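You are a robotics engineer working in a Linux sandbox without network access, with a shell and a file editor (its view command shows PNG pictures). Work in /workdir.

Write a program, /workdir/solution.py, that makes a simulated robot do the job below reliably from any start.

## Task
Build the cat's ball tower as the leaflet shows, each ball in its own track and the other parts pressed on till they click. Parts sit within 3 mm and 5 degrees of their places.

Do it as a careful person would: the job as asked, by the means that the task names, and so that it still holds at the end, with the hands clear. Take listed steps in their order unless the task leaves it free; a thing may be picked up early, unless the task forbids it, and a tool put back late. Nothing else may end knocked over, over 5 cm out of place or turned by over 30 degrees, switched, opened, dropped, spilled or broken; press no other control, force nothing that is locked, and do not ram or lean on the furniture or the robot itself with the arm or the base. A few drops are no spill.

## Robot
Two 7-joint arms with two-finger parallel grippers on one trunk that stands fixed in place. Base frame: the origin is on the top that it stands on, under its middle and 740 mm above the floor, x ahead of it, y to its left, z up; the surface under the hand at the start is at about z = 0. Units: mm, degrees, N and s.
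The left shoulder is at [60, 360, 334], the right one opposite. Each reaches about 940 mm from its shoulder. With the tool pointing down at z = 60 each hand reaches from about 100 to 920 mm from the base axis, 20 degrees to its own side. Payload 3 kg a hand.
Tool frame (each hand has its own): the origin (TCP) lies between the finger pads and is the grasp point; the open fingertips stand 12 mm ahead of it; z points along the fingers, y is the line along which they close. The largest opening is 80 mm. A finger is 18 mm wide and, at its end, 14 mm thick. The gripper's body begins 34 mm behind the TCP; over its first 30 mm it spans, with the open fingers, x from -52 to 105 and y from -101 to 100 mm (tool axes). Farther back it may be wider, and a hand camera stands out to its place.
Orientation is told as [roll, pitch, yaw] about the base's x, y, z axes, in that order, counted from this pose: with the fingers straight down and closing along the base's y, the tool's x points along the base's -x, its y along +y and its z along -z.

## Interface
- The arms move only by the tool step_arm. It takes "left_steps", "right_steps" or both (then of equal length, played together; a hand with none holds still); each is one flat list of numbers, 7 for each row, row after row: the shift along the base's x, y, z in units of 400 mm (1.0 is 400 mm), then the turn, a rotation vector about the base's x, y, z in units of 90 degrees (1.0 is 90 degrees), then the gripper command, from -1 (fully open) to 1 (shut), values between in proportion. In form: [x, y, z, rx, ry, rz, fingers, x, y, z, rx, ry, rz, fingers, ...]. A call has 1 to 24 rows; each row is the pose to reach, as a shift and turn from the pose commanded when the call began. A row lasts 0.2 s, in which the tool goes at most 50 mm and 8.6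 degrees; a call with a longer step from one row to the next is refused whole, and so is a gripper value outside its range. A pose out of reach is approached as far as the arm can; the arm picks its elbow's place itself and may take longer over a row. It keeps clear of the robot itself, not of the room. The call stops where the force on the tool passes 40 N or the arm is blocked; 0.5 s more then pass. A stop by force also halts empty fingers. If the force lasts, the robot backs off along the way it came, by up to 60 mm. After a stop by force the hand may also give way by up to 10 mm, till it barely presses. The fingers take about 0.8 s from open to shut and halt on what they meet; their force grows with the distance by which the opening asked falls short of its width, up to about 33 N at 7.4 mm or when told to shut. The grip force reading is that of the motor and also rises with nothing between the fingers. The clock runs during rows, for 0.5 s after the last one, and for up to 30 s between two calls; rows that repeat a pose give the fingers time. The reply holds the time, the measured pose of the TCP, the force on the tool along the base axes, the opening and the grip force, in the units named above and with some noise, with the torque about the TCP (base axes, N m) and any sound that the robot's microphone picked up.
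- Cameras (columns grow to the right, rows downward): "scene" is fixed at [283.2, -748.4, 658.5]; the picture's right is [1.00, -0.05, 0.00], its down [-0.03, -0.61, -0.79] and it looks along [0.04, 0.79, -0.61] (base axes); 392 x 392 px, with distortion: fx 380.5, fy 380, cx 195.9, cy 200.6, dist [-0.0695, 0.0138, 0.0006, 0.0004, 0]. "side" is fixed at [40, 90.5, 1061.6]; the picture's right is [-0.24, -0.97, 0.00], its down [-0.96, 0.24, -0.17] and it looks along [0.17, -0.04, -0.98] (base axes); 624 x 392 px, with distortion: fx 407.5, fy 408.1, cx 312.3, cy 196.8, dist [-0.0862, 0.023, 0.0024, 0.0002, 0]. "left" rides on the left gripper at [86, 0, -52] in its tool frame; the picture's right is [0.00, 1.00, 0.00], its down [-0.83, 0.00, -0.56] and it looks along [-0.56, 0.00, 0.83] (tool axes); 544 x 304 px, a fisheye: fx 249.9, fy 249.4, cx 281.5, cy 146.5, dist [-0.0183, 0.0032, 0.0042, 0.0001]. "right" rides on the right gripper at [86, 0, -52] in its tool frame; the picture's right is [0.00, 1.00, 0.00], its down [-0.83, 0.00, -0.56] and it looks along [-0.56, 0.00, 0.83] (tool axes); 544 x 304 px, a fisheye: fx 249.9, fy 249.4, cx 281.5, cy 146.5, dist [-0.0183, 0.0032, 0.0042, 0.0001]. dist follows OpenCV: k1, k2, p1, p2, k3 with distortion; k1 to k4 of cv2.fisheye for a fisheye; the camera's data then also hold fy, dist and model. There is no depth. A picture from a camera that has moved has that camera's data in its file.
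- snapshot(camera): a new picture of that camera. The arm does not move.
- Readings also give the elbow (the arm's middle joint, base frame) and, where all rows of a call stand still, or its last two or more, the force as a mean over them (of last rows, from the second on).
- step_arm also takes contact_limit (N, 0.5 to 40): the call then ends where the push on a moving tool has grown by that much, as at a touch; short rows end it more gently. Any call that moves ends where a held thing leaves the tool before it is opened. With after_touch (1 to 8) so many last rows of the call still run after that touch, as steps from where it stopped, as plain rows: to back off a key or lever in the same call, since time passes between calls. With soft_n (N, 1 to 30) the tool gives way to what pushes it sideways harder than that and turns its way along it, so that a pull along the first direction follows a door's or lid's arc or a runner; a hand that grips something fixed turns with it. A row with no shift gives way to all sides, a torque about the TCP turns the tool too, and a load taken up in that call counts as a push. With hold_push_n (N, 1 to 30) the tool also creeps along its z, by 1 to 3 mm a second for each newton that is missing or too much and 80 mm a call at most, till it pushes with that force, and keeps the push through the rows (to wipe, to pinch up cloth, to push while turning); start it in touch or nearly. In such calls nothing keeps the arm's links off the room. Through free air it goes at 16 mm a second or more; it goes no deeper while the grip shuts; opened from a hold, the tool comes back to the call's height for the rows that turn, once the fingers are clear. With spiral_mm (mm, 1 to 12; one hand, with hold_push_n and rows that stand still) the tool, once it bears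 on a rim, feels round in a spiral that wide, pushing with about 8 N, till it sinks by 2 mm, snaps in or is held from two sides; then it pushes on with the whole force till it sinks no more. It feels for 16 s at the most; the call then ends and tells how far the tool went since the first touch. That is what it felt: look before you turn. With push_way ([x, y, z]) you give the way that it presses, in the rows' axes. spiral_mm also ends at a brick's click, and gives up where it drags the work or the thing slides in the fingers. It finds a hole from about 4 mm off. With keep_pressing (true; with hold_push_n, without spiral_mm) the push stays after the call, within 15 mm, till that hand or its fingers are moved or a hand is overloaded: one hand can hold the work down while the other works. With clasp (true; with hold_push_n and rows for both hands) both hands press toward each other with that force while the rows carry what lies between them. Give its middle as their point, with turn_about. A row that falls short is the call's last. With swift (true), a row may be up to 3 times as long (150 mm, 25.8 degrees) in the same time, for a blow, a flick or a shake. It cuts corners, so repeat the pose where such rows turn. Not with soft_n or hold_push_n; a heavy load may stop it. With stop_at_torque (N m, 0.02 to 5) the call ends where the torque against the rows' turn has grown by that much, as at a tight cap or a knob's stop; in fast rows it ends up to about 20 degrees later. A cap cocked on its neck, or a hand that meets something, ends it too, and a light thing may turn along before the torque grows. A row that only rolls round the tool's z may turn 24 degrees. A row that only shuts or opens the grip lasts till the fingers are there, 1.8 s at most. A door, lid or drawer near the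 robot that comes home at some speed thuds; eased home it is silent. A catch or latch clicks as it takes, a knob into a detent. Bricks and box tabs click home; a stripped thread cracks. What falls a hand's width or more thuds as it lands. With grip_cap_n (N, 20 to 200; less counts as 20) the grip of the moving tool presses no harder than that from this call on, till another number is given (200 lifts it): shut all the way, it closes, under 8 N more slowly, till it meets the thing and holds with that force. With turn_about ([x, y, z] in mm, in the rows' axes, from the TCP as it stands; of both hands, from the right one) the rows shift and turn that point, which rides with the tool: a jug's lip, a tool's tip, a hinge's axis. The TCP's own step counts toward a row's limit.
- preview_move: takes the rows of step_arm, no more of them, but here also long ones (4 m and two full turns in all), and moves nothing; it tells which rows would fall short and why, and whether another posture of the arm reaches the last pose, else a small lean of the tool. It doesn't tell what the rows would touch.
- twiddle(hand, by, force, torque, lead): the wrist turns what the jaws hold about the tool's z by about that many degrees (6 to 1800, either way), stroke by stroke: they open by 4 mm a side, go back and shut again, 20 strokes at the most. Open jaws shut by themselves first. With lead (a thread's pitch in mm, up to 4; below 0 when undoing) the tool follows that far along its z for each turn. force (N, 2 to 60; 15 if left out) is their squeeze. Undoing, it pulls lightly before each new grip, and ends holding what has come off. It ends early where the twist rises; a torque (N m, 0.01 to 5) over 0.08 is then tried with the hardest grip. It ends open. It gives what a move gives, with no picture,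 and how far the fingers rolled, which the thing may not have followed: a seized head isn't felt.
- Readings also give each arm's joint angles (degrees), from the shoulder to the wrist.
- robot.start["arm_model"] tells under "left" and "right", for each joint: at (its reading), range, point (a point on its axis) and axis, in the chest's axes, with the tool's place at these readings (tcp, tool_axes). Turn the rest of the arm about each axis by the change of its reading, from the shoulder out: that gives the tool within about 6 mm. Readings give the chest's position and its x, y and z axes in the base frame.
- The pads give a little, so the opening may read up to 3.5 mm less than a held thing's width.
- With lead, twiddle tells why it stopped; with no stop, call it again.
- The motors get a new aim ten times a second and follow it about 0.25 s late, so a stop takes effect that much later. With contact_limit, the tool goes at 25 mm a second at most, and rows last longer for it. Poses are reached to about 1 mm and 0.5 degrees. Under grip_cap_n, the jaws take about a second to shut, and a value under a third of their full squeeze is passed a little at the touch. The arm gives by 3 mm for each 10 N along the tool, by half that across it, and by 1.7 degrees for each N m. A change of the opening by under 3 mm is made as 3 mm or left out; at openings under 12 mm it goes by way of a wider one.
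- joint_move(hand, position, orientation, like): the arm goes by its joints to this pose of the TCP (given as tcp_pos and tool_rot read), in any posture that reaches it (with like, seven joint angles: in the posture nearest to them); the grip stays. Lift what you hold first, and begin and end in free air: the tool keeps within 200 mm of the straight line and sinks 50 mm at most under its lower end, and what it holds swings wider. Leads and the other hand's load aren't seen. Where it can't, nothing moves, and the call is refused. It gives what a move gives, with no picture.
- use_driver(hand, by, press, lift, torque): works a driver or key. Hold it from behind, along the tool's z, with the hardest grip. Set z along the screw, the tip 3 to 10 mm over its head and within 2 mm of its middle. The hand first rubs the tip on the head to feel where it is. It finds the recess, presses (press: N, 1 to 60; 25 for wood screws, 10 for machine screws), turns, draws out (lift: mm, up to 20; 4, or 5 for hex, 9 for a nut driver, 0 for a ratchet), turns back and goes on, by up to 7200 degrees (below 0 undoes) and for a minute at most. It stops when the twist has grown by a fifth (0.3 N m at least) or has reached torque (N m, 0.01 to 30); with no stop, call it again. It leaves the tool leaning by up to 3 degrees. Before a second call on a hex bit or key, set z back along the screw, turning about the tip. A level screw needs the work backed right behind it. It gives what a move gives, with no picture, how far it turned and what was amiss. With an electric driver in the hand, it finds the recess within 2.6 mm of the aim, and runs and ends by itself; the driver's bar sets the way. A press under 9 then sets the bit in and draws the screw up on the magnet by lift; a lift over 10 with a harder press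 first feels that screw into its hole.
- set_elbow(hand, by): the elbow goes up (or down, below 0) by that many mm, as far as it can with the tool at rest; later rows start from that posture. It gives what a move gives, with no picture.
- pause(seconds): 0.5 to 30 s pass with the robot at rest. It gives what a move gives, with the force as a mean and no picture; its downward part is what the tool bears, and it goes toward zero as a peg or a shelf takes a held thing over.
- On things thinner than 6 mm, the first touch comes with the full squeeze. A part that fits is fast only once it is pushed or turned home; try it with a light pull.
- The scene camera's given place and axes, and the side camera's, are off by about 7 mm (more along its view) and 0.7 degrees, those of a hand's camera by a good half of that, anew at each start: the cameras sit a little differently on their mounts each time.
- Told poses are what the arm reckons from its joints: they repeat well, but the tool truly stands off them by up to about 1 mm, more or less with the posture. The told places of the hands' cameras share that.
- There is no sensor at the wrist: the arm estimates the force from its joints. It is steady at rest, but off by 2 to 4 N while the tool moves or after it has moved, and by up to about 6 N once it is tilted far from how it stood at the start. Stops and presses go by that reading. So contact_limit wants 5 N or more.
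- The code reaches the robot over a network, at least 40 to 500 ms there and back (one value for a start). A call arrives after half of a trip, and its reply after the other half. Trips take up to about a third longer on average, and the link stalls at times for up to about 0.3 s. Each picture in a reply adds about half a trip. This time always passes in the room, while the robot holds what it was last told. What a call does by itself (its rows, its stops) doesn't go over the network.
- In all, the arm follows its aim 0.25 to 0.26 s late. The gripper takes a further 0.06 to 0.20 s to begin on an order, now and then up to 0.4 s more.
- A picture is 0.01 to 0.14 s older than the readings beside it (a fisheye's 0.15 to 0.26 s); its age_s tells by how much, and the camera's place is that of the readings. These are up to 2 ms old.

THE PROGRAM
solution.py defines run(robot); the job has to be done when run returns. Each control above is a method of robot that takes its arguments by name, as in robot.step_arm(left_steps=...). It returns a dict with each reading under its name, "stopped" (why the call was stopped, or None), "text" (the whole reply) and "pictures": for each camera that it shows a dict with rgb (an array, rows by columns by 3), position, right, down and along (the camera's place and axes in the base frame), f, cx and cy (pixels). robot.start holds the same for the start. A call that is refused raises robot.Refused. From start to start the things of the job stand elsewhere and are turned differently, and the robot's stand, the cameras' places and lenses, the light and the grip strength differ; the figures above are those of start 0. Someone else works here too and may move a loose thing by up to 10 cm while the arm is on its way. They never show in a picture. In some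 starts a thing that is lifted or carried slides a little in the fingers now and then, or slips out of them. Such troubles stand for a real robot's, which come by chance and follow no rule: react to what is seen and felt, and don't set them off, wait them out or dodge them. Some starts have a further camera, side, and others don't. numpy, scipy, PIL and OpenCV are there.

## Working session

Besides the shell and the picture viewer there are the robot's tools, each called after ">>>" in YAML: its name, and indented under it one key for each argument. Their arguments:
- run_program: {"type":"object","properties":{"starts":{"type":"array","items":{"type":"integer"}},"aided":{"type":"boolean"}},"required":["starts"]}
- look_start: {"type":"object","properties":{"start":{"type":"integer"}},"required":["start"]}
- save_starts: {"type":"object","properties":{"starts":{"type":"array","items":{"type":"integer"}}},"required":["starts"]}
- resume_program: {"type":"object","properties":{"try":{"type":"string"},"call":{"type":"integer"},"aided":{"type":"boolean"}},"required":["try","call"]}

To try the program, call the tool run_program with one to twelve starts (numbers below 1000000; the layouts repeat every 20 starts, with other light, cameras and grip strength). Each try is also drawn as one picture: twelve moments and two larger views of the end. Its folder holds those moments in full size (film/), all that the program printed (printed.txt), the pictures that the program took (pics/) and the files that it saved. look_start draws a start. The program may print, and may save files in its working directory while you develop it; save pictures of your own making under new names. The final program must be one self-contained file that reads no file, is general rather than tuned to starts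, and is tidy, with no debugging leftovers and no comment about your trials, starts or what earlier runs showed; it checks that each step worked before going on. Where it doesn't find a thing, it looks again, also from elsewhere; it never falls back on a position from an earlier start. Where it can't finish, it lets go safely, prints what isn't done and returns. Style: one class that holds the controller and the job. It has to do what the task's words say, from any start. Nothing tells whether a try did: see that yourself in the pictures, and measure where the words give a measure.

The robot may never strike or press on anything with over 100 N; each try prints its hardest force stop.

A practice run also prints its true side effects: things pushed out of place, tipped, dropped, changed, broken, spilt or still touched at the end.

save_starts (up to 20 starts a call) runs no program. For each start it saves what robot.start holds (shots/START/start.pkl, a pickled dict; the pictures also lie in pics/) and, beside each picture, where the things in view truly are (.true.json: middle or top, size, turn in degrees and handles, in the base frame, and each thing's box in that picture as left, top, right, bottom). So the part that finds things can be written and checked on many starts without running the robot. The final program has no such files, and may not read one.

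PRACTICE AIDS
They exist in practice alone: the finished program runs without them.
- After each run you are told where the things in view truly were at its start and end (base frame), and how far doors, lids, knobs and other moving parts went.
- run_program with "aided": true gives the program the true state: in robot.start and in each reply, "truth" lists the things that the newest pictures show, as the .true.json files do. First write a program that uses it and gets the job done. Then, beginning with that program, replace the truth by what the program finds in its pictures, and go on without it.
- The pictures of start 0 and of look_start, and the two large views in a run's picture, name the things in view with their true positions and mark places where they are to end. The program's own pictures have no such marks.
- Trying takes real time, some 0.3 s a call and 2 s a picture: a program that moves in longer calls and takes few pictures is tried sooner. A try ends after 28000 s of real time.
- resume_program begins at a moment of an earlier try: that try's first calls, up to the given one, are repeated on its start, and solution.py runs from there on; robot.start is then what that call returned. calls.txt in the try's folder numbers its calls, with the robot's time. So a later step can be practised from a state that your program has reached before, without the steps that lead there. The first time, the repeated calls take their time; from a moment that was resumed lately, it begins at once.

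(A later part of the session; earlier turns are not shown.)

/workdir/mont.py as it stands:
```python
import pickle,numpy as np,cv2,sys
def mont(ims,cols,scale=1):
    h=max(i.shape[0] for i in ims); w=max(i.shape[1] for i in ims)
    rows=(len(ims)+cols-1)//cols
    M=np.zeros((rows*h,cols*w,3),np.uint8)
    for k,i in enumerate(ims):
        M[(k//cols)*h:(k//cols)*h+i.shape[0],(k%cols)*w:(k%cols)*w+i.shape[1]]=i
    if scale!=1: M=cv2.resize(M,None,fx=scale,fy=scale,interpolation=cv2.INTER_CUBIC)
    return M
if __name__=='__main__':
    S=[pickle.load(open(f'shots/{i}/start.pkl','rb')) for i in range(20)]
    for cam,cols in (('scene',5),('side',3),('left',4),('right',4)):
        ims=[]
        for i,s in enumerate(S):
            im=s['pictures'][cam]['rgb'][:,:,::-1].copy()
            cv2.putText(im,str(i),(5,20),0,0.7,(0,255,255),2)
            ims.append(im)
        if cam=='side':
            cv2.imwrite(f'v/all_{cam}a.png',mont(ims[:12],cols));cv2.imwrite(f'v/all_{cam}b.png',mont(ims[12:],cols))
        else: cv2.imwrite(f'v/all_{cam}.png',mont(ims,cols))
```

View /workdir/v/all_scene.png

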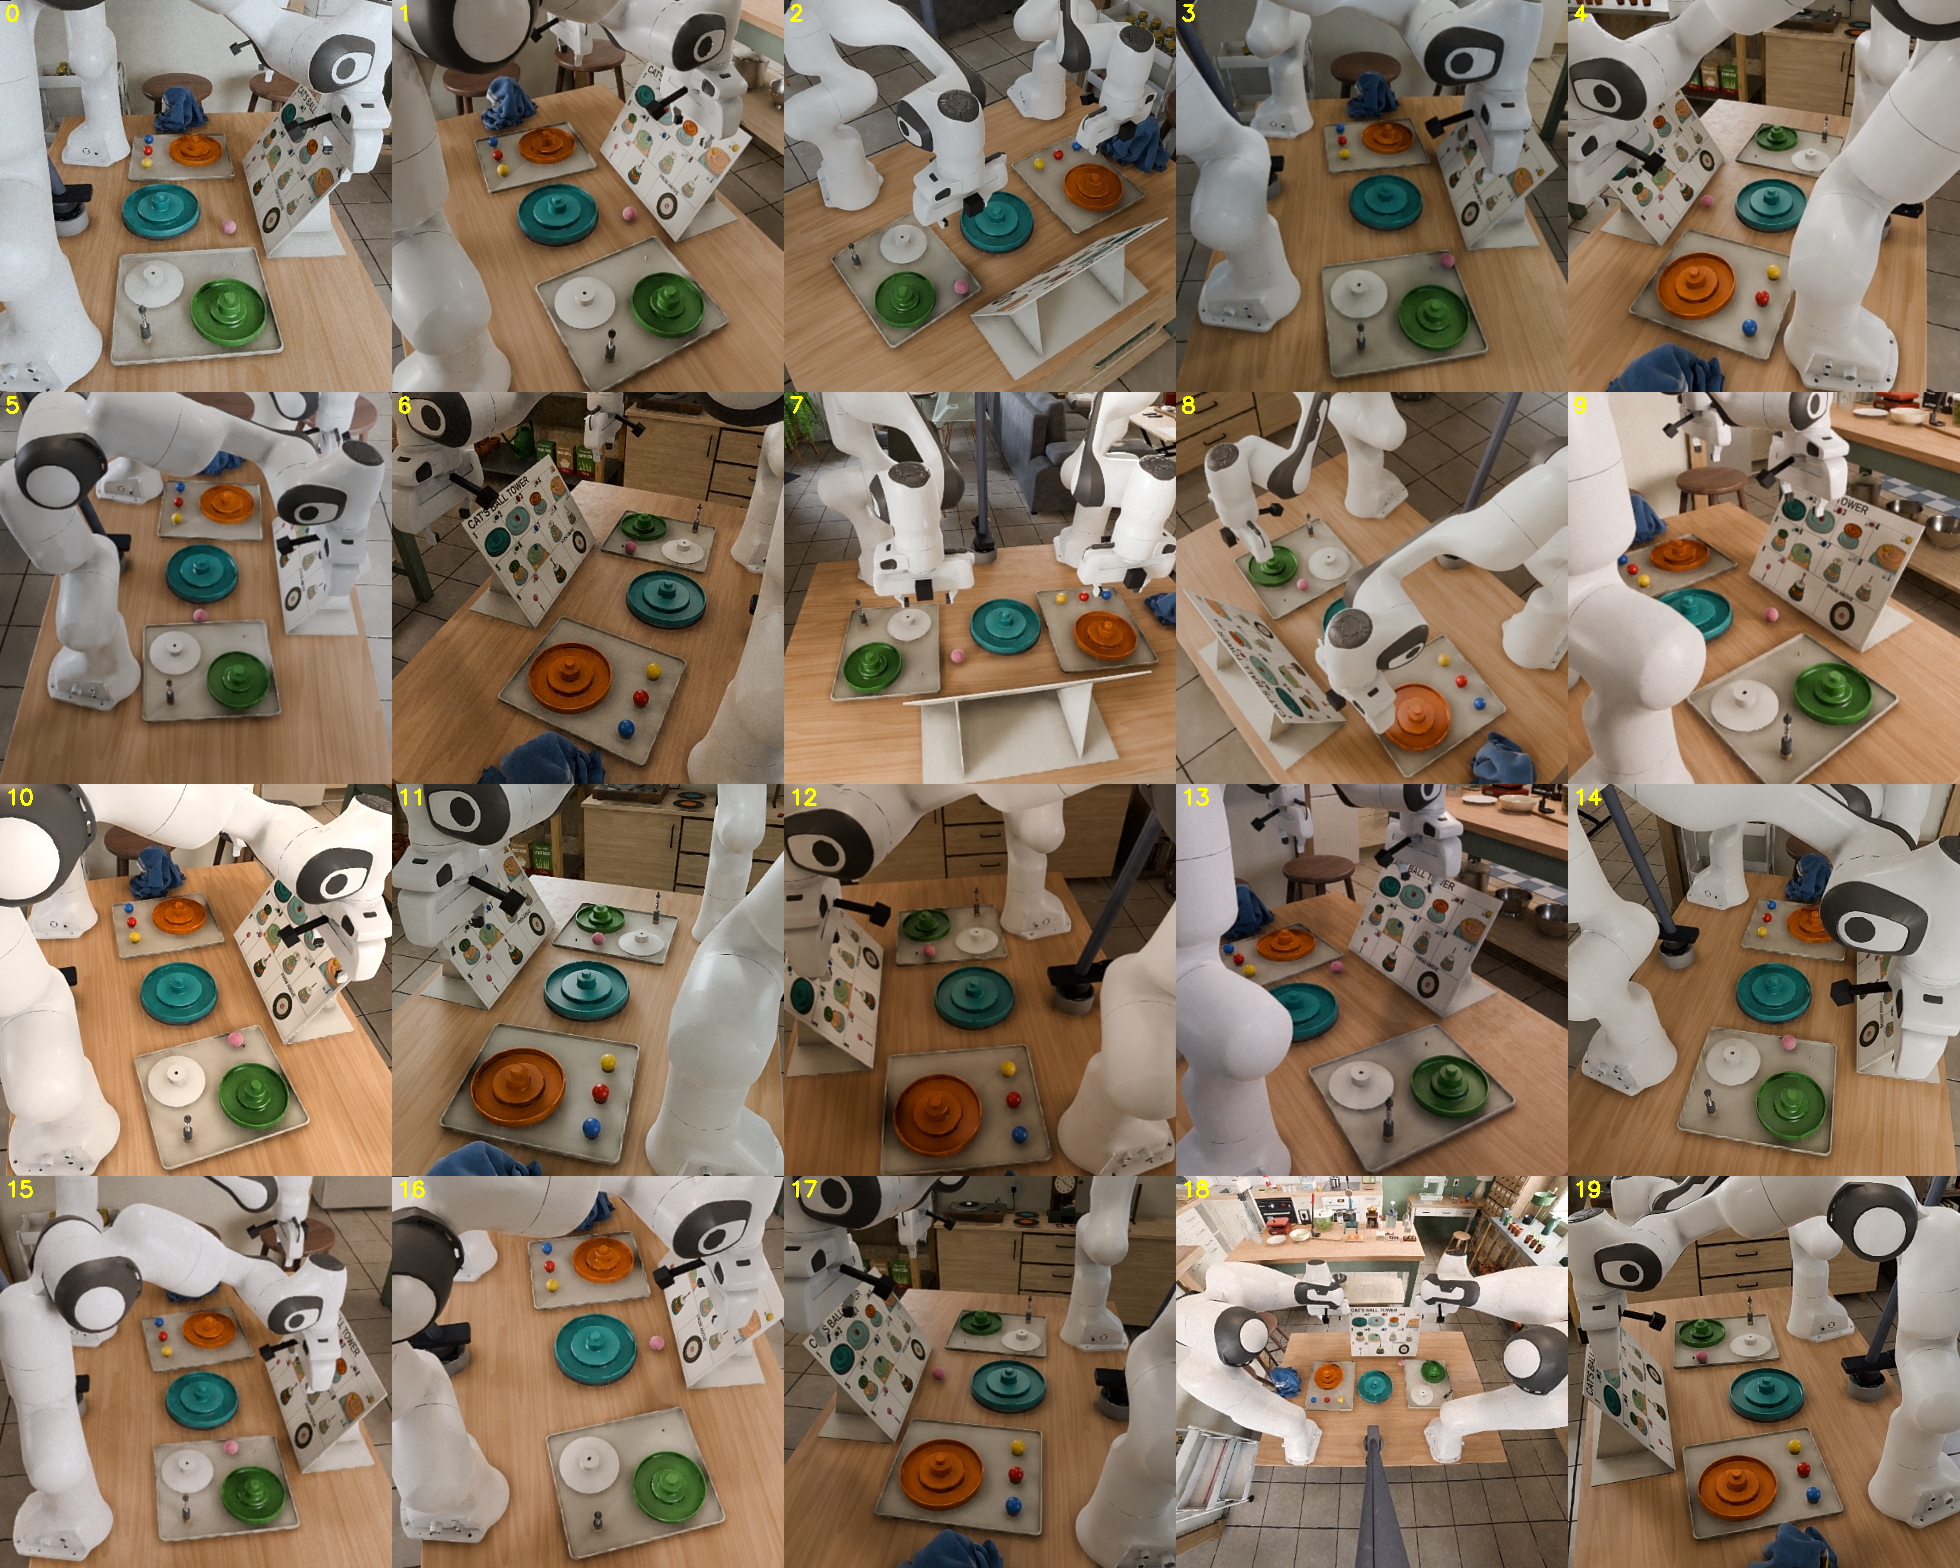

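View /workdir/v/all_sidea.png

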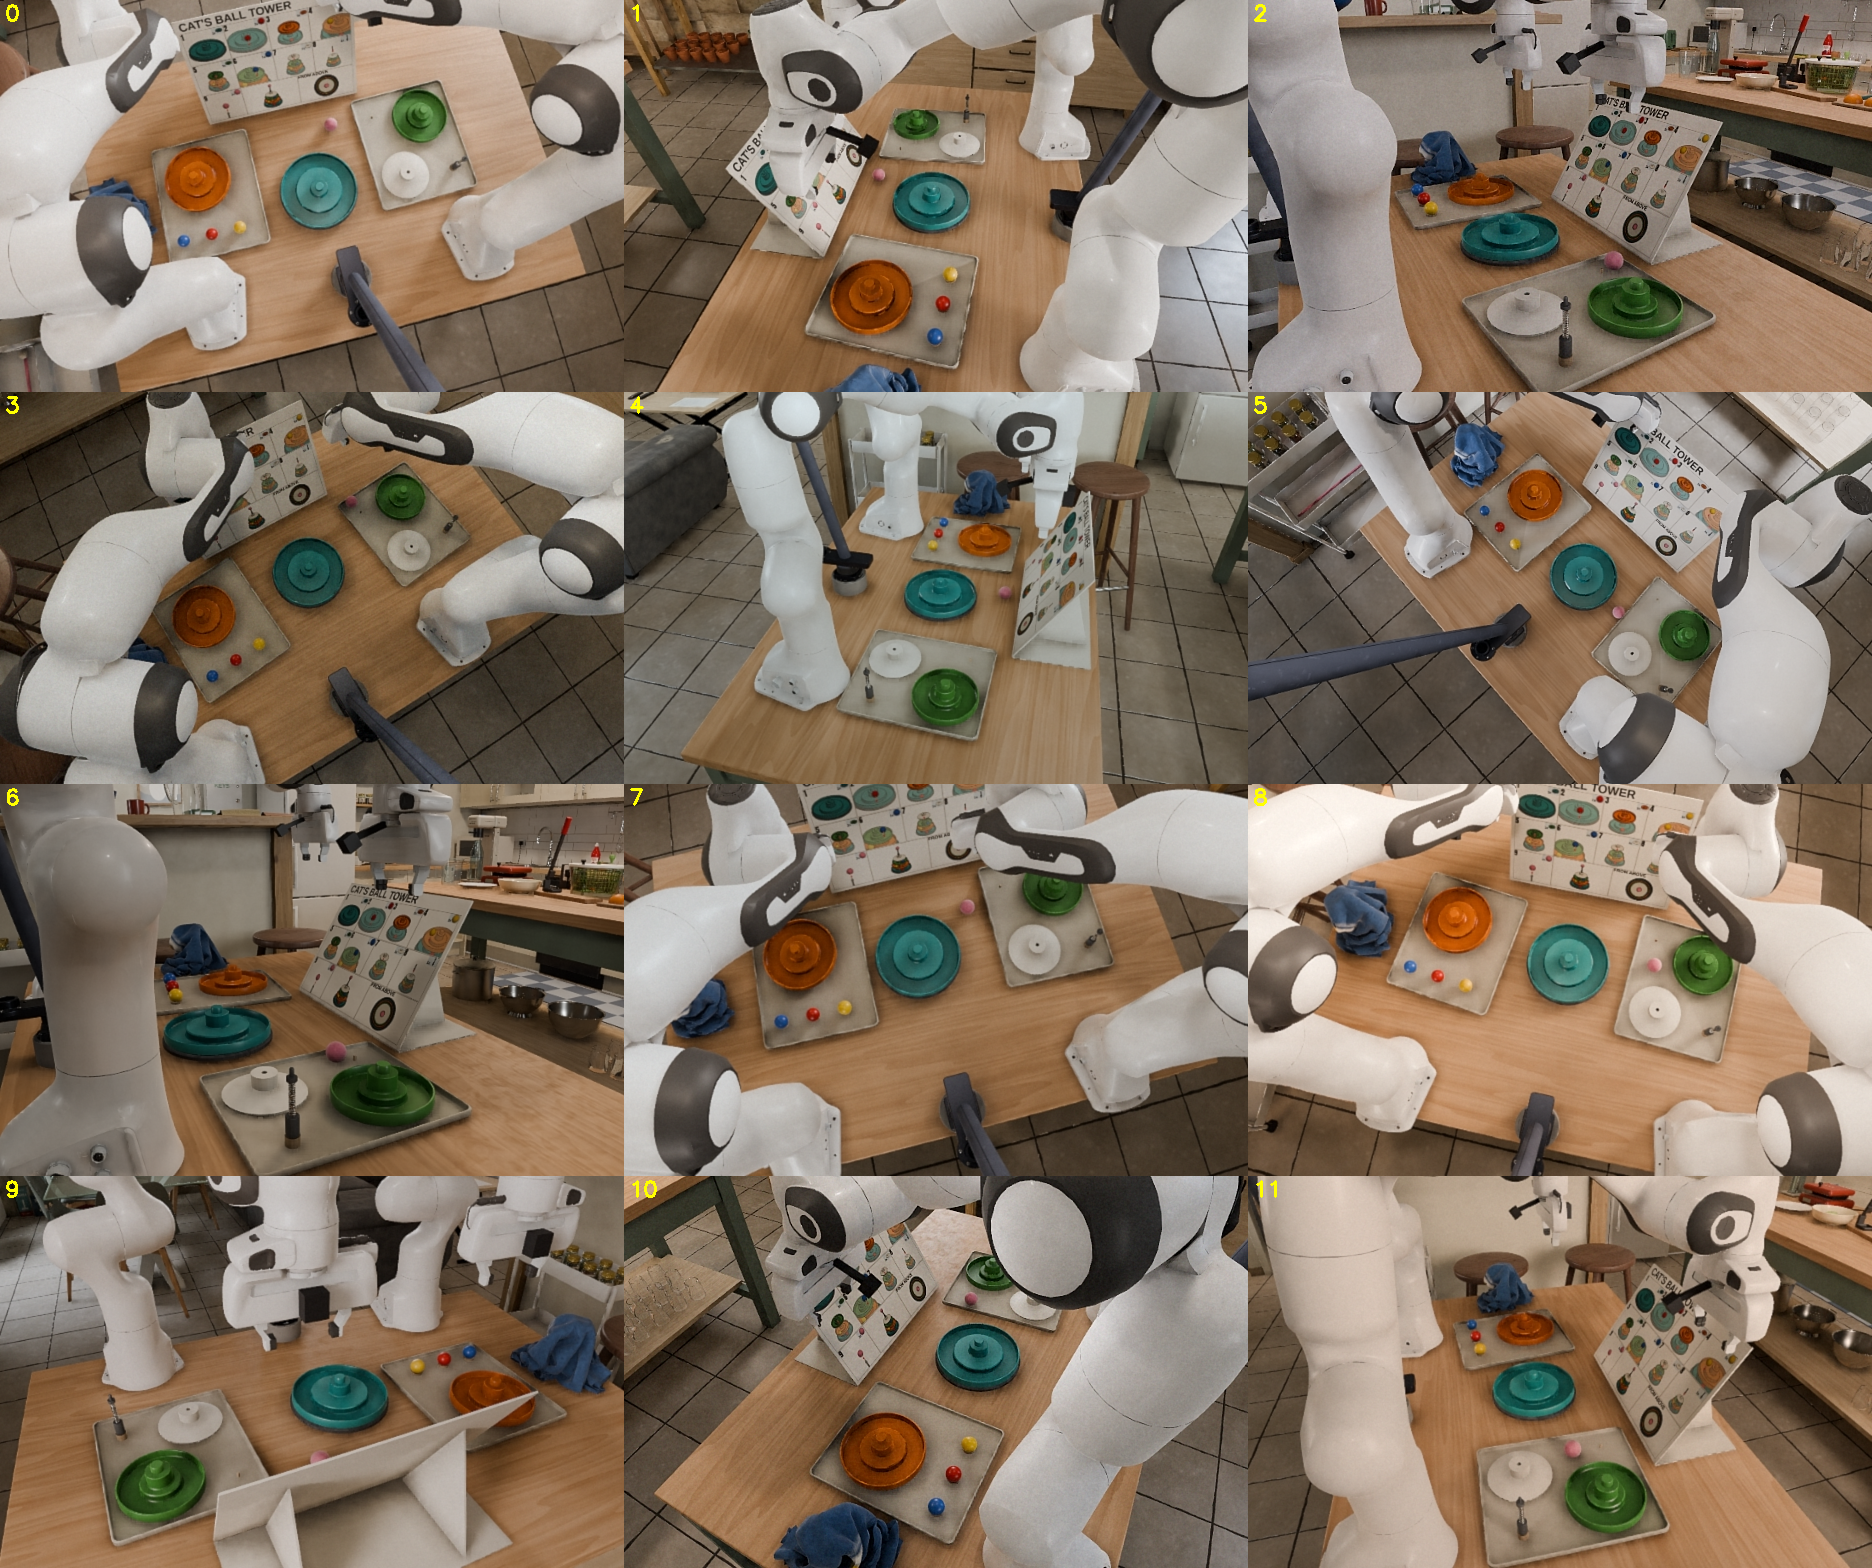

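```bash
cd /workdir; cat > base.py <<'E'
import numpy as np, cv2
from scipy.spatial.transform import Rotation as Rot
R0=np.diag([-1.,1.,-1.])
def rpy(r,p,y): return Rot.from_euler('xyz',[r,p,y],degrees=True).as_matrix()@R0
class B:
    def __init__(s,robot):
        s.r=robot; s.last=robot.start; s.grip={'left':-1.,'right':-1.}; s.n=0
    def pose(s,h):
        return np.array(s.last[h+'_tcp_pos'],float), rpy(*s.last[h+'_tool_rot'])
    def call(s,name,**k):
        o=getattr(s.r,name)(**k)
        if 'left_tcp_pos' in o or 'right_tcp_pos' in o: s.last={**s.last,**o}
        return o
    def move(s,h,p=None,R=None,g=None,v=40.,w=7.5,hold=0,**k):
        while True:
            p0,Ra=s.pose(h)
            d=np.zeros(3) if p is None else np.array(p,float)-p0
            rv=np.zeros(3) if R is None else Rot.from_matrix(R@Ra.T).as_rotvec(degrees=True)
            if g is not None: s.grip[h]=g
            n=max(1,int(np.ceil(max(np.linalg.norm(d)/v,np.linalg.norm(rv)/w))))
            m=min(n,24-hold)
            rows=[]
            for i in list(range(1,m+1))+[m]*hold:
                rows+=list(d*i/n/400)+list(rv*i/n/90)+[s.grip[h]]
            o=s.call('step_arm',**{h+'_steps':[float(x) for x in rows]},**k)
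            if o['stopped']: print('STOP',o['stopped'])
            if m==n or o['stopped']: return o
    def snap(s,c,name=None):
        o=s.call('snapshot',camera=c)
        return o['pictures'][c]
    def st(s,h,tag=''):
        l=s.last
        print(tag,'t',l['t'],h,l[h+'_tcp_pos'],l[h+'_tool_rot'],'F',l[h+'_force'],'T',l[h+'_ft_torque'],'w',l[h+'_grip_width'],l[h+'_finger_force'],'J',l[h+'_joint angles'])
    def truth(s,name,o=None):
        t=(o or s.r.start)['truth']
        if isinstance(t,dict): t=t['things']
        return [x for x in t if x['name']==name]
E
cat > exp1.py <<'E'
def run(robot):
    b=B(robot)
    print(type(robot.start['truth']), str(robot.start['truth'])[:300])
    o=b.move('right',[400,-200,380])
    print(o['text']); print(list(o), list(o['pictures']))
    b.move('left',[400,330,380])
    b.move('left',[430,150,260],rpy(0,-30,0)); b.st('left'); b.snap('left')
    b.move('left',[450,170,250],rpy(0,-30,0)); b.st('left'); 
    b.move('left',[480,170,230],rpy(0,-25,0)); b.st('left'); o=b.call('snapshot',camera='left'); print(o['text'])
    b.move('left',[480,60,230],rpy(0,-25,0)); b.snap('left')
    b.move('left',[440,60,150],rpy(0,-25,0)); b.snap('left')
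    b.move('left',[440,170,150],rpy(0,-25,0)); b.snap('left')
    b.move('left',[400,330,350],rpy(0,0,0))
    b.move('right',[480,-50,230],rpy(0,-25,0)); b.snap('right')
    b.move('right',[440,-50,150],rpy(0,-25,0)); b.snap('right')
    b.move('right',[400,-200,350],rpy(0,0,0))
E
cat base.py exp1.py > solution.py
```

```text
(no output)
```

>>> run_program:
  starts: [0]
  aided: true

```text
start 0: the program ran to its end; ended at 22 s after 19 calls; force stops 0; side effects: none; picture: runs/002_start0/film.png
truly, at the start (base frame, mm): cat tower base middle [239.0, 24.0, 34.0], turned 101.0 degrees; track ball middle [193.0, 322.0, 22.0], turned -90.0 degrees; track ball middle [193.0, 247.0, 22.0], turned -90.0 degrees; track ball middle [193.0, 397.0, 22.0], turned -90.0 degrees; middle ball track middle [348.0, 332.0, 32.0], turned -90.0 degrees; upper ball track middle [377.0, -297.0, 32.0], turned -88.0 degrees; tower roof middle [226.0, -213.0, 22.0], turned -88.0 degrees; spring stalk middle [215.0, -347.0, 58.0], turned -88.0 degrees; felt pompom middle [409.0, -52.0, 17.0], turned 160.0 degrees; cat tower leaflet middle [586.0, 60.0, 133.0], turned -91.0 degrees; first cat tower tray middle [298.0, 312.0, 6.0], turned -90.0 degrees; blue t-shirt middle [299.0, 556.0, 39.0], its own corners (two of the hem, then the upper outer ends) [[303.0, 478.0, 7.0], [272.0, 561.0, 2.0], [398.0, 575.0, 1.0], [227.0, 499.0, 3.0]], the middle of its top edge [374.0, 616.0, 7.0], 15% lying open; second cat tower tray middle [308.0, -259.0, 9.0], turned -88.0 degrees
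truly, at the end (base frame, mm): cat tower base middle [239.0, 24.0, 34.0], turned 101.0 degrees; track ball middle [193.0, 322.0, 22.0], turned -90.0 degrees; track ball middle [193.0, 247.0, 22.0], turned -90.0 degrees; track ball middle [193.0, 397.0, 22.0], turned -90.0 degrees; middle ball track middle [348.0, 332.0, 32.0], turned -90.0 degrees; upper ball track middle [377.0, -297.0, 32.0], turned -88.0 degrees; tower roof middle [226.0, -213.0, 22.0], turned -88.0 degrees; spring stalk middle [215.0, -347.0, 58.0], turned -88.0 degrees; felt pompom middle [409.0, -52.0, 17.0], turned 160.0 degrees; first cat tower tray middle [298.0, 312.0, 6.0], turned -90.0 degrees; second cat tower tray middle [308.0, -259.0, 9.0], turned -88.0 degrees; blue t-shirt middle [299.0, 556.0, 39.0], its own corners (two of the hem, then the upper outer ends) [[303.0, 478.0, 7.0], [272.0, 561.0, 2.0], [398.0, 575.0, 1.0], [227.0, 499.0, 3.0]], the middle of its top edge [374.0, 616.0, 7.0], 15% lying open; cat tower leaflet middle [586.0, 60.0, 133.0], turned -91.0 degrees
<class 'list'> [{'name': 'cat tower base', 'centre': [239.0, 24.0, 34.0], 'size': [208.0, 208.0, 68.0], 'yaw': 101.0, 'tilt': 0, 'foot_top_z': [0.0, 68.0]}, {'name': 'track ball', 'centre': [193.0, 322.0, 22.0], 'size': [32.0, 32.0, 32.0], 'yaw': -90.0, 'tilt': 0, 'foot_top_z': [6.0, 38.0]}, {'name': 'track ball',
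t: 1.9
left_tcp_pos: [554.2, 350.5, 267.6]
left_tool_rot: [0.0, 0.0, 0.0]
left_force: [-0.8, 0.2, -1.0]
left_ft_torque: [-0.11, -0.03, -0.1]
left_grip_width: 80.0
left_finger_force: 0.0
left_joint angles: [0.8, -4.5, 0.3, 134.0, 0.0, 50.4, 1.1]
left_elbow: [118.0, 358.9, 656.0]
right_tcp_pos: [399.0, -200.9, 380.2]
right_tool_rot: [0.3, -0.1, -0.2]
right_force: [1.8, 1.7, 0.2]
right_ft_torque: [-0.09, 0.24, -0.2]
right_grip_width: 80.0
right_finger_force: 0.1
right_joint angles: [17.9, -33.2, 6.1, 143.4, 3.8, 69.4, 21.9]
right_elbow: [-42.0, -383.9, 642.8]
right joints allow a turn about the tool's z of: [130.0, -290.0]
chest position: [-0.0, 0.1, 334.1]
chest axes: [[1.0, -0.0001, 0.0], [0.0001, 1.0, 0.0], [0.0, 0.0, 1.0]]
['stopped', 'text', 't', 'left_tcp_pos', 'left_tool_rot', 'left_force', 'left_ft_torque', 'left_grip_width', 'left_finger_force', 'left_joint angles', 'left_elbow', 'right_tcp_pos', 'right_tool_rot', 'right_force', 'right_ft_torque', 'right_grip_width', 'right_finger_force', 'right_joint angles', 'right_elbow', "right joints allow a turn about the tool's z of", 'chest position', 'chest axes', 'truth', 'pictures'] []
 t 5.5 left [430.1, 150.1, 260.1] [0.2, -29.5, -0.1] F [-1.3, 1.2, -0.3] T [-0.19, 0.04, -0.01] w 80.0 0.1 J [-2.0, -27.7, 37.7, 163.9, -1.9, 14.1, 37.7]
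 t 6.8 left [449.9, 169.8, 248.8] [-0.1, -30.0, -0.1] F [-0.1, 0.1, -0.2] T [-0.02, 0.04, 0.02] w 80.0 0.1 J [-6.9, -23.8, 37.6, 163.8, -4.7, 9.2, 35.9]
 t 7.7 left [480.4, 170.5, 230.2] [-0.3, -25.4, 0.4] F [-0.2, -0.5, -0.3] T [-0.05, 0.06, -0.05] w 80.0 0.2 J [-14.1, -15.0, 40.6, 157.6, -8.6, 11.2, 36.0]
taken
```

```bash
cd /workdir; ls runs/002_start0 runs/002_start0/pics; cat runs/002_start0/calls.txt | cut -c1-200; python3 -c "
from mont import *
import glob
fs=sorted(glob.glob('runs/002_start0/pics/*.png'))
fs=[f for f in fs if '000_' not in f]
print(fs)
ims=[cv2.rotate(cv2.imread(f),cv2.ROTATE_180) for f in fs]
cv2.imwrite('v/a.png',mont(ims[1:5],2,1.8))
cv2.imwrite('v/b.png',mont([ims[0]]+ims[5:],2,1.8))
"
```

```text
runs/002_start0:
calls.txt
film
film.png
pics
printed.txt
solution.py

runs/002_start0/pics:
000_left.json
000_left.png
000_right.json
000_right.png
000_scene.json
000_scene.png
000_side.json
000_side.png
005_left.json
005_left.png
008_left.json
008_left.png
010_left.json
010_left.png
013_left.json
013_left.png
015_left.json
015_left.png
019_right.json
019_right.png
021_right.json
021_right.png
1 1.9 s step_arm
2 3.6 s step_arm
3 5.5 s step_arm
4 5.7 s snapshot
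5 6.8 s step_arm
6 7.7 s step_arm
7 7.9 s snapshot
8 9.5 s step_arm
9 9.7 s snapshot
10 11.2 s step_arm
11 11.4 s snapshot
12 12.8 s step_arm
13 13.1 s snapshot
14 15.8 s step_arm
15 17.9 s step_arm
16 18.1 s snapshot
17 19.6 s step_arm
18 19.8 s snapshot
19 22.1 s step_arm
['runs/002_start0/pics/005_left.png', 'runs/002_start0/pics/008_left.png', 'runs/002_start0/pics/010_left.png', 'runs/002_start0/pics/013_left.png', 'runs/002_start0/pics/015_left.png', 'runs/002_start0/pics/019_right.png', 'runs/002_start0/pics/021_right.png']
```

View /workdir/v/a.png

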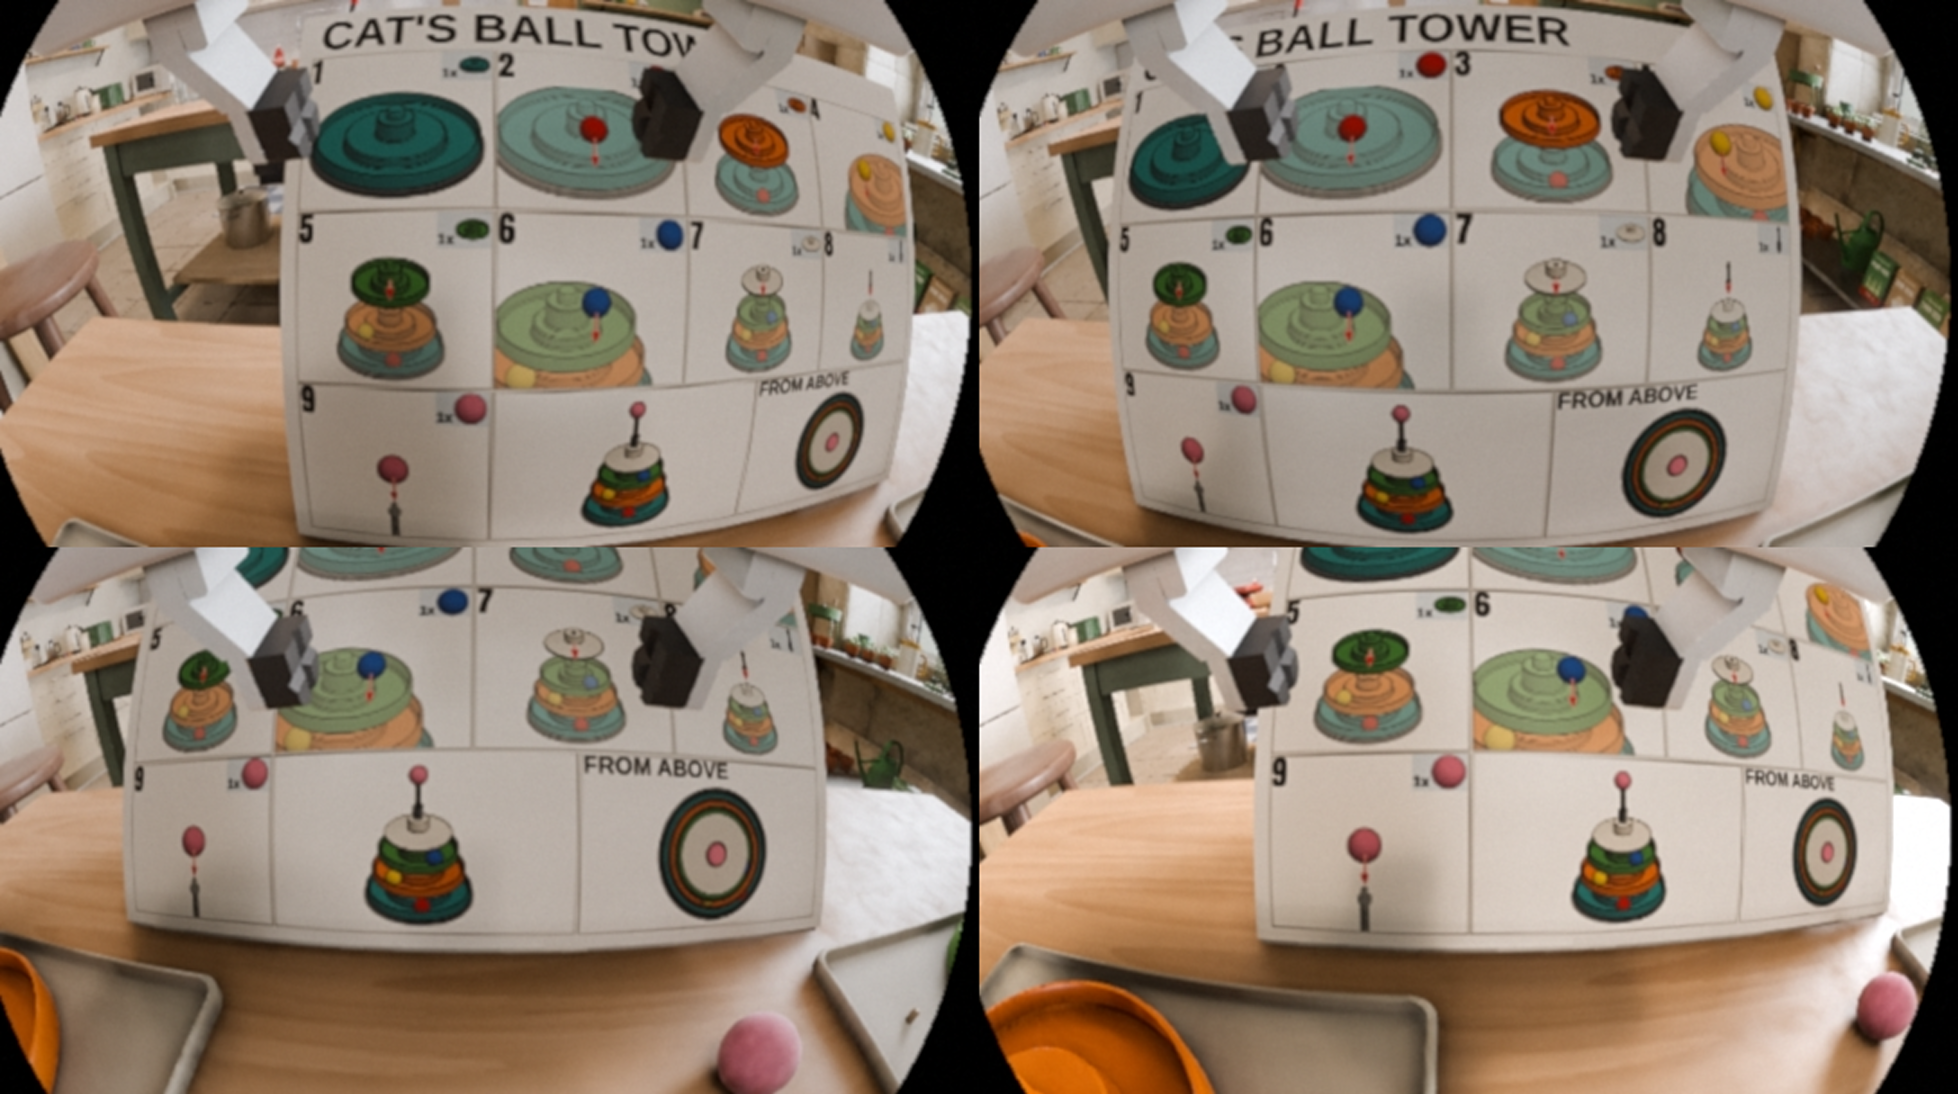

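View /workdir/v/b.png

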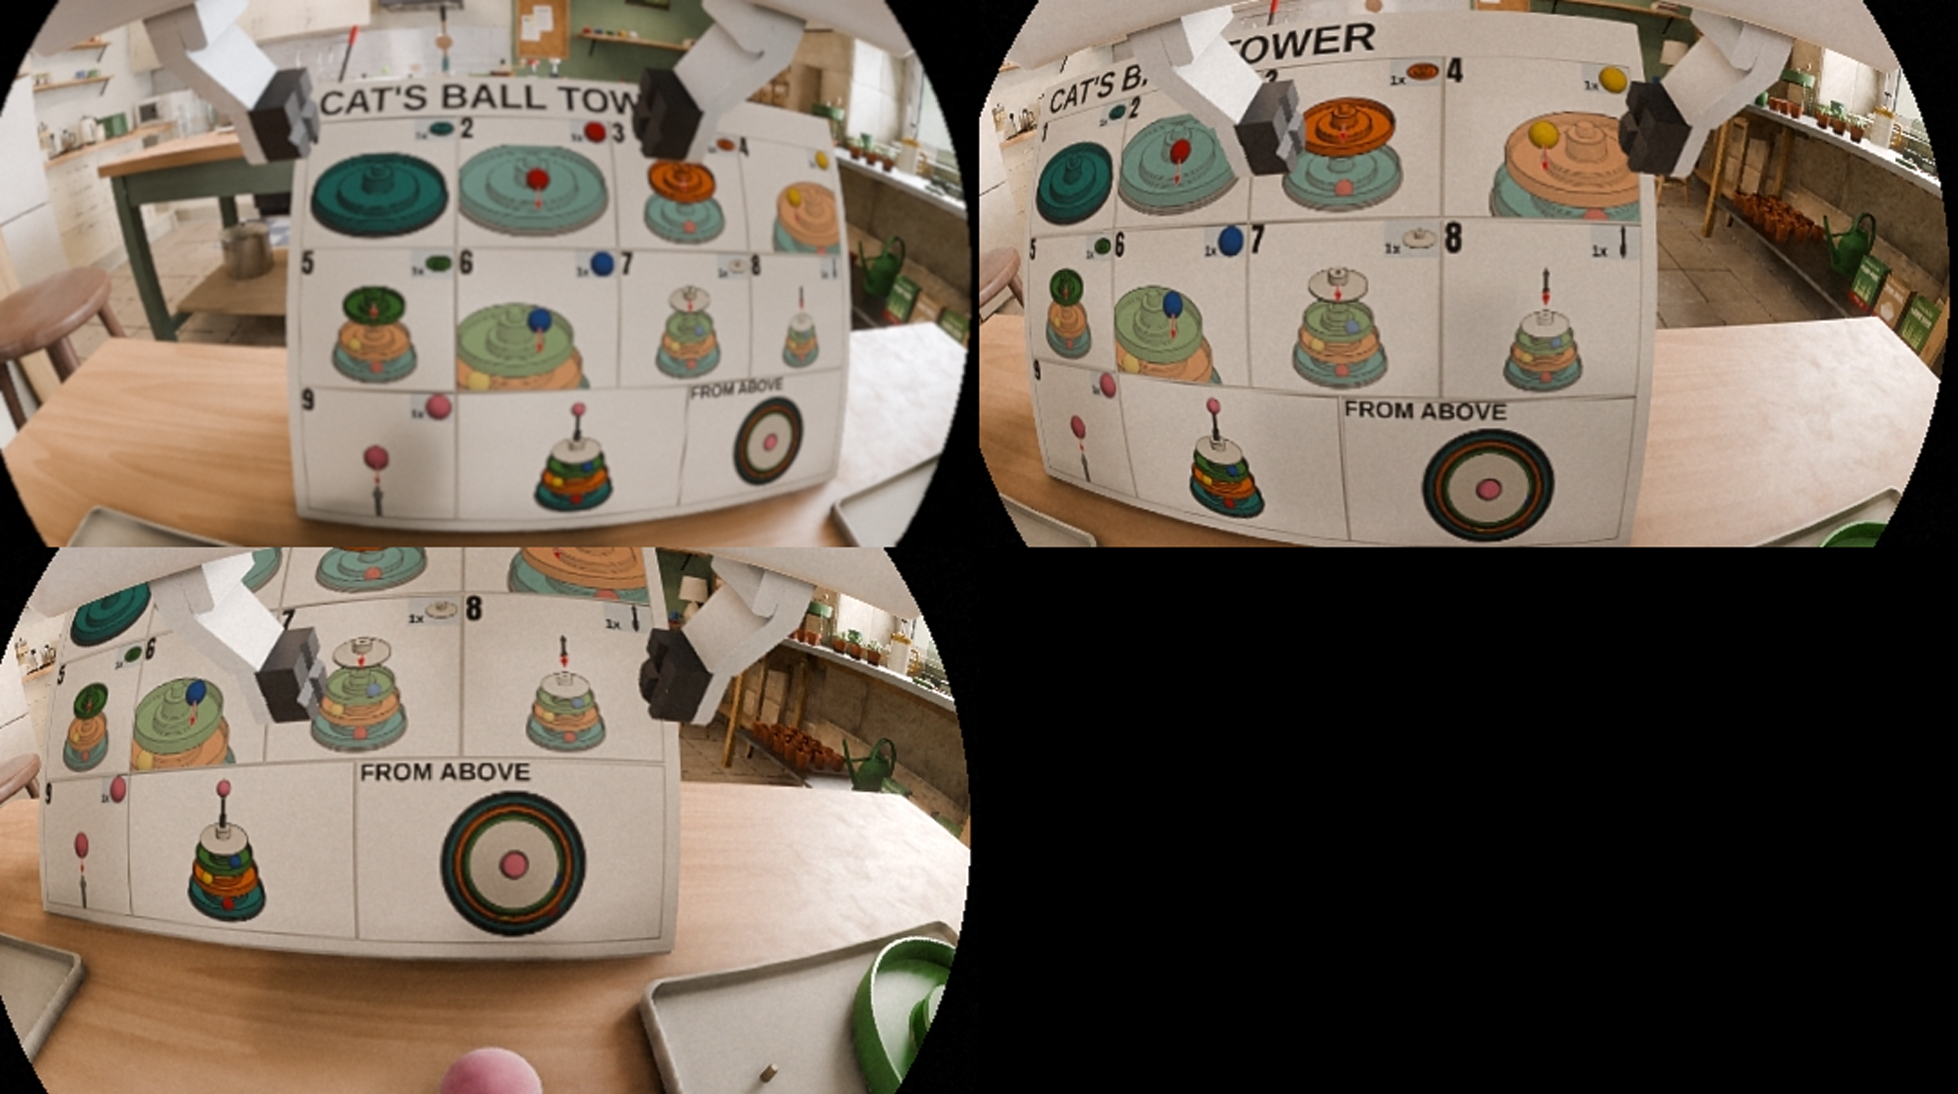

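View /workdir/runs/002_start0/film.png

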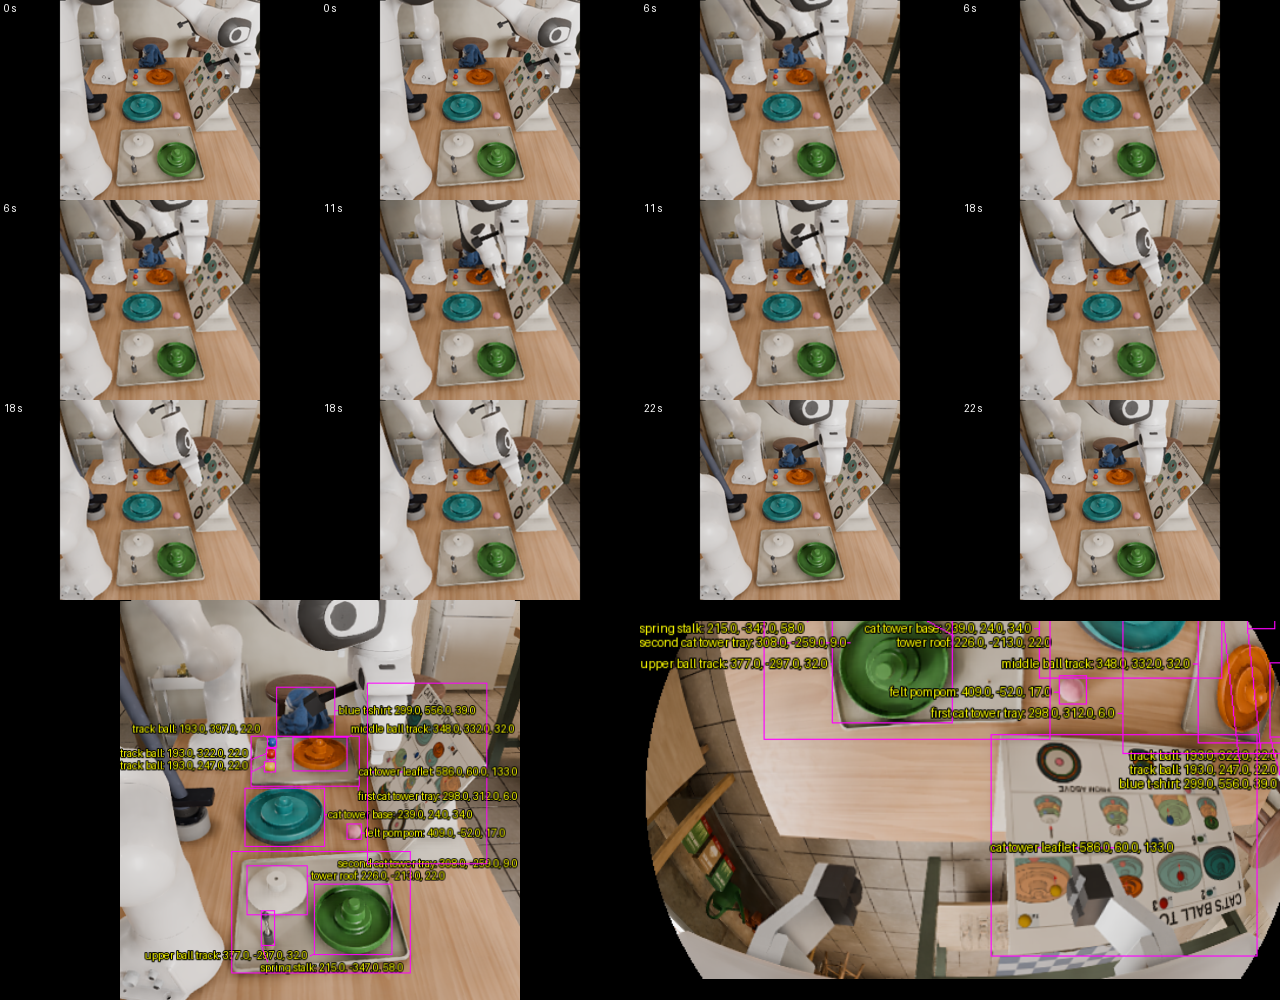

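```bash
cd /workdir; cat > cam.py <<'E'
import numpy as np, cv2, json, pickle, glob
def load(png):
    d=json.load(open(png[:-4]+'.json'))
    for k in ('position','right','down','along','dist'):
        if k in d: d[k]=np.array(d[k],float)
    d['rgb']=cv2.imread(png)[:,:,::-1].copy()
    return d
def proj(p,X):
    X=np.asarray(X,float)
    Rm=np.stack([p['right'],p['down'],p['along']])
    c=(X-p['position'])@Rm.T
    k=p.get('dist',np.zeros(5))
    if p.get('model')=='fisheye':
        r=np.hypot(c[...,0],c[...,1]); th=np.arctan2(r,c[...,2]); t2=th*th
        td=th*(1+t2*(k[0]+t2*(k[1]+t2*(k[2]+t2*k[3]))))
        s=td/np.maximum(r,1e-9); x=c[...,0]*s; y=c[...,1]*s
    else:
        a=c[...,0]/c[...,2]; b=c[...,1]/c[...,2]; r2=a*a+b*b
        g=1+r2*(k[0]+r2*(k[1]+r2*k[4]))
        x=a*g+2*k[2]*a*b+k[3]*(r2+2*a*a); y=b*g+k[2]*(r2+2*b*b)+2*k[3]*a*b
    return np.stack([p['cx']+p['f']*x,p['cy']+p.get('fy',p['f'])*y],-1)
def warp(p,X):
    uv=proj(p,X).astype(np.float32)
    return cv2.remap(p['rgb'],uv[...,0],uv[...,1],cv2.INTER_CUBIC)
def things(i):
    seen={}
    for f in glob.glob(f'shots/{i}/pics/*.true.json'):
        for t in json.load(open(f))['things']:
            seen[(t['name'],tuple(t.get('centre',())))]=t
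    return list(seen.values())
E
python3 - <<'E'
from cam import *
from mont import mont
ims=[]
for i in range(20):
    s=pickle.load(open(f'shots/{i}/start.pkl','rb'))
    L=[t for t in things(i) if 'leaflet' in t['name']][0]
    a=np.radians(L['yaw']); u=np.array([np.cos(a),np.sin(a),0]); n=np.array([-np.sin(a),np.cos(a),0])
    c=np.array(L['centre']); c[2]=0
    U,V=np.meshgrid(np.arange(-220,220,1.),np.arange(300,0,-1.))
    t=np.radians(27)
    X=c-96*n+U[...,None]*u+V[...,None]*(n*np.sin(t)+np.array([0,0,np.cos(t)]))
    for cam in ('scene','side'):
        im=warp(s['pictures'][cam],X)[:,:,::-1].copy()
        cv2.putText(im,str(i),(5,20),0,0.7,(0,255,255),2)
        ims.append(im)
cv2.imwrite('v/a.png',mont(ims,6,0.75))
E
cat > exp2.py <<'E'
def look(b,h,target,dist,az,el):
    """camera looks at target from dist, heading az, el degrees below horizontal"""
    R=rpy(0,el-55.8,az)
    along=R@np.array([-0.56,0,0.83]); 
    c=np.array(target)-dist*along
    p=c-R@np.array([86,0,-52])
    b.move(h,p,R); b.st(h,'look'); b.snap(h)
def run(robot):
    b=B(robot)
    T=lambda n:np.array(b.truth(n)[0]['centre'])
    b.move('right',[450,-330,350]); b.move('left',[450,300,350])
    c=T('cat tower base')
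    look(b,'right',c,260,0,90)
    look(b,'right',c,200,60,50)
    look(b,'right',c+[0,0,10],170,80,38)
    b.move('right',[400,-200,250])
    c=T('upper ball track')
    look(b,'right',c,200,0,90)
    look(b,'right',c+[0,0,10],170,0,50)
    c=T('tower roof')
    look(b,'right',c+[0,0,10],170,0,90)
    look(b,'right',c+[0,0,10],170,-60,55)
    b.move('right',[350,-330,250])
    c=T('spring stalk')
    look(b,'right',c,190,-90,55)
    look(b,'right',c,200,-120,45)
    b.move('right',[350,-330,300])
    b.move('right',[450,-330,350],rpy(0,0,0))
    c=T('middle ball track')
    look(b,'left',c,220,0,90)
    look(b,'left',c+[0,0,10],170,0,50)
    c=np.array([289,280,22.])
    look(b,'left',c,190,0,90)
E
cat base.py exp2.py > solution.py
```

```text
(no output)
```

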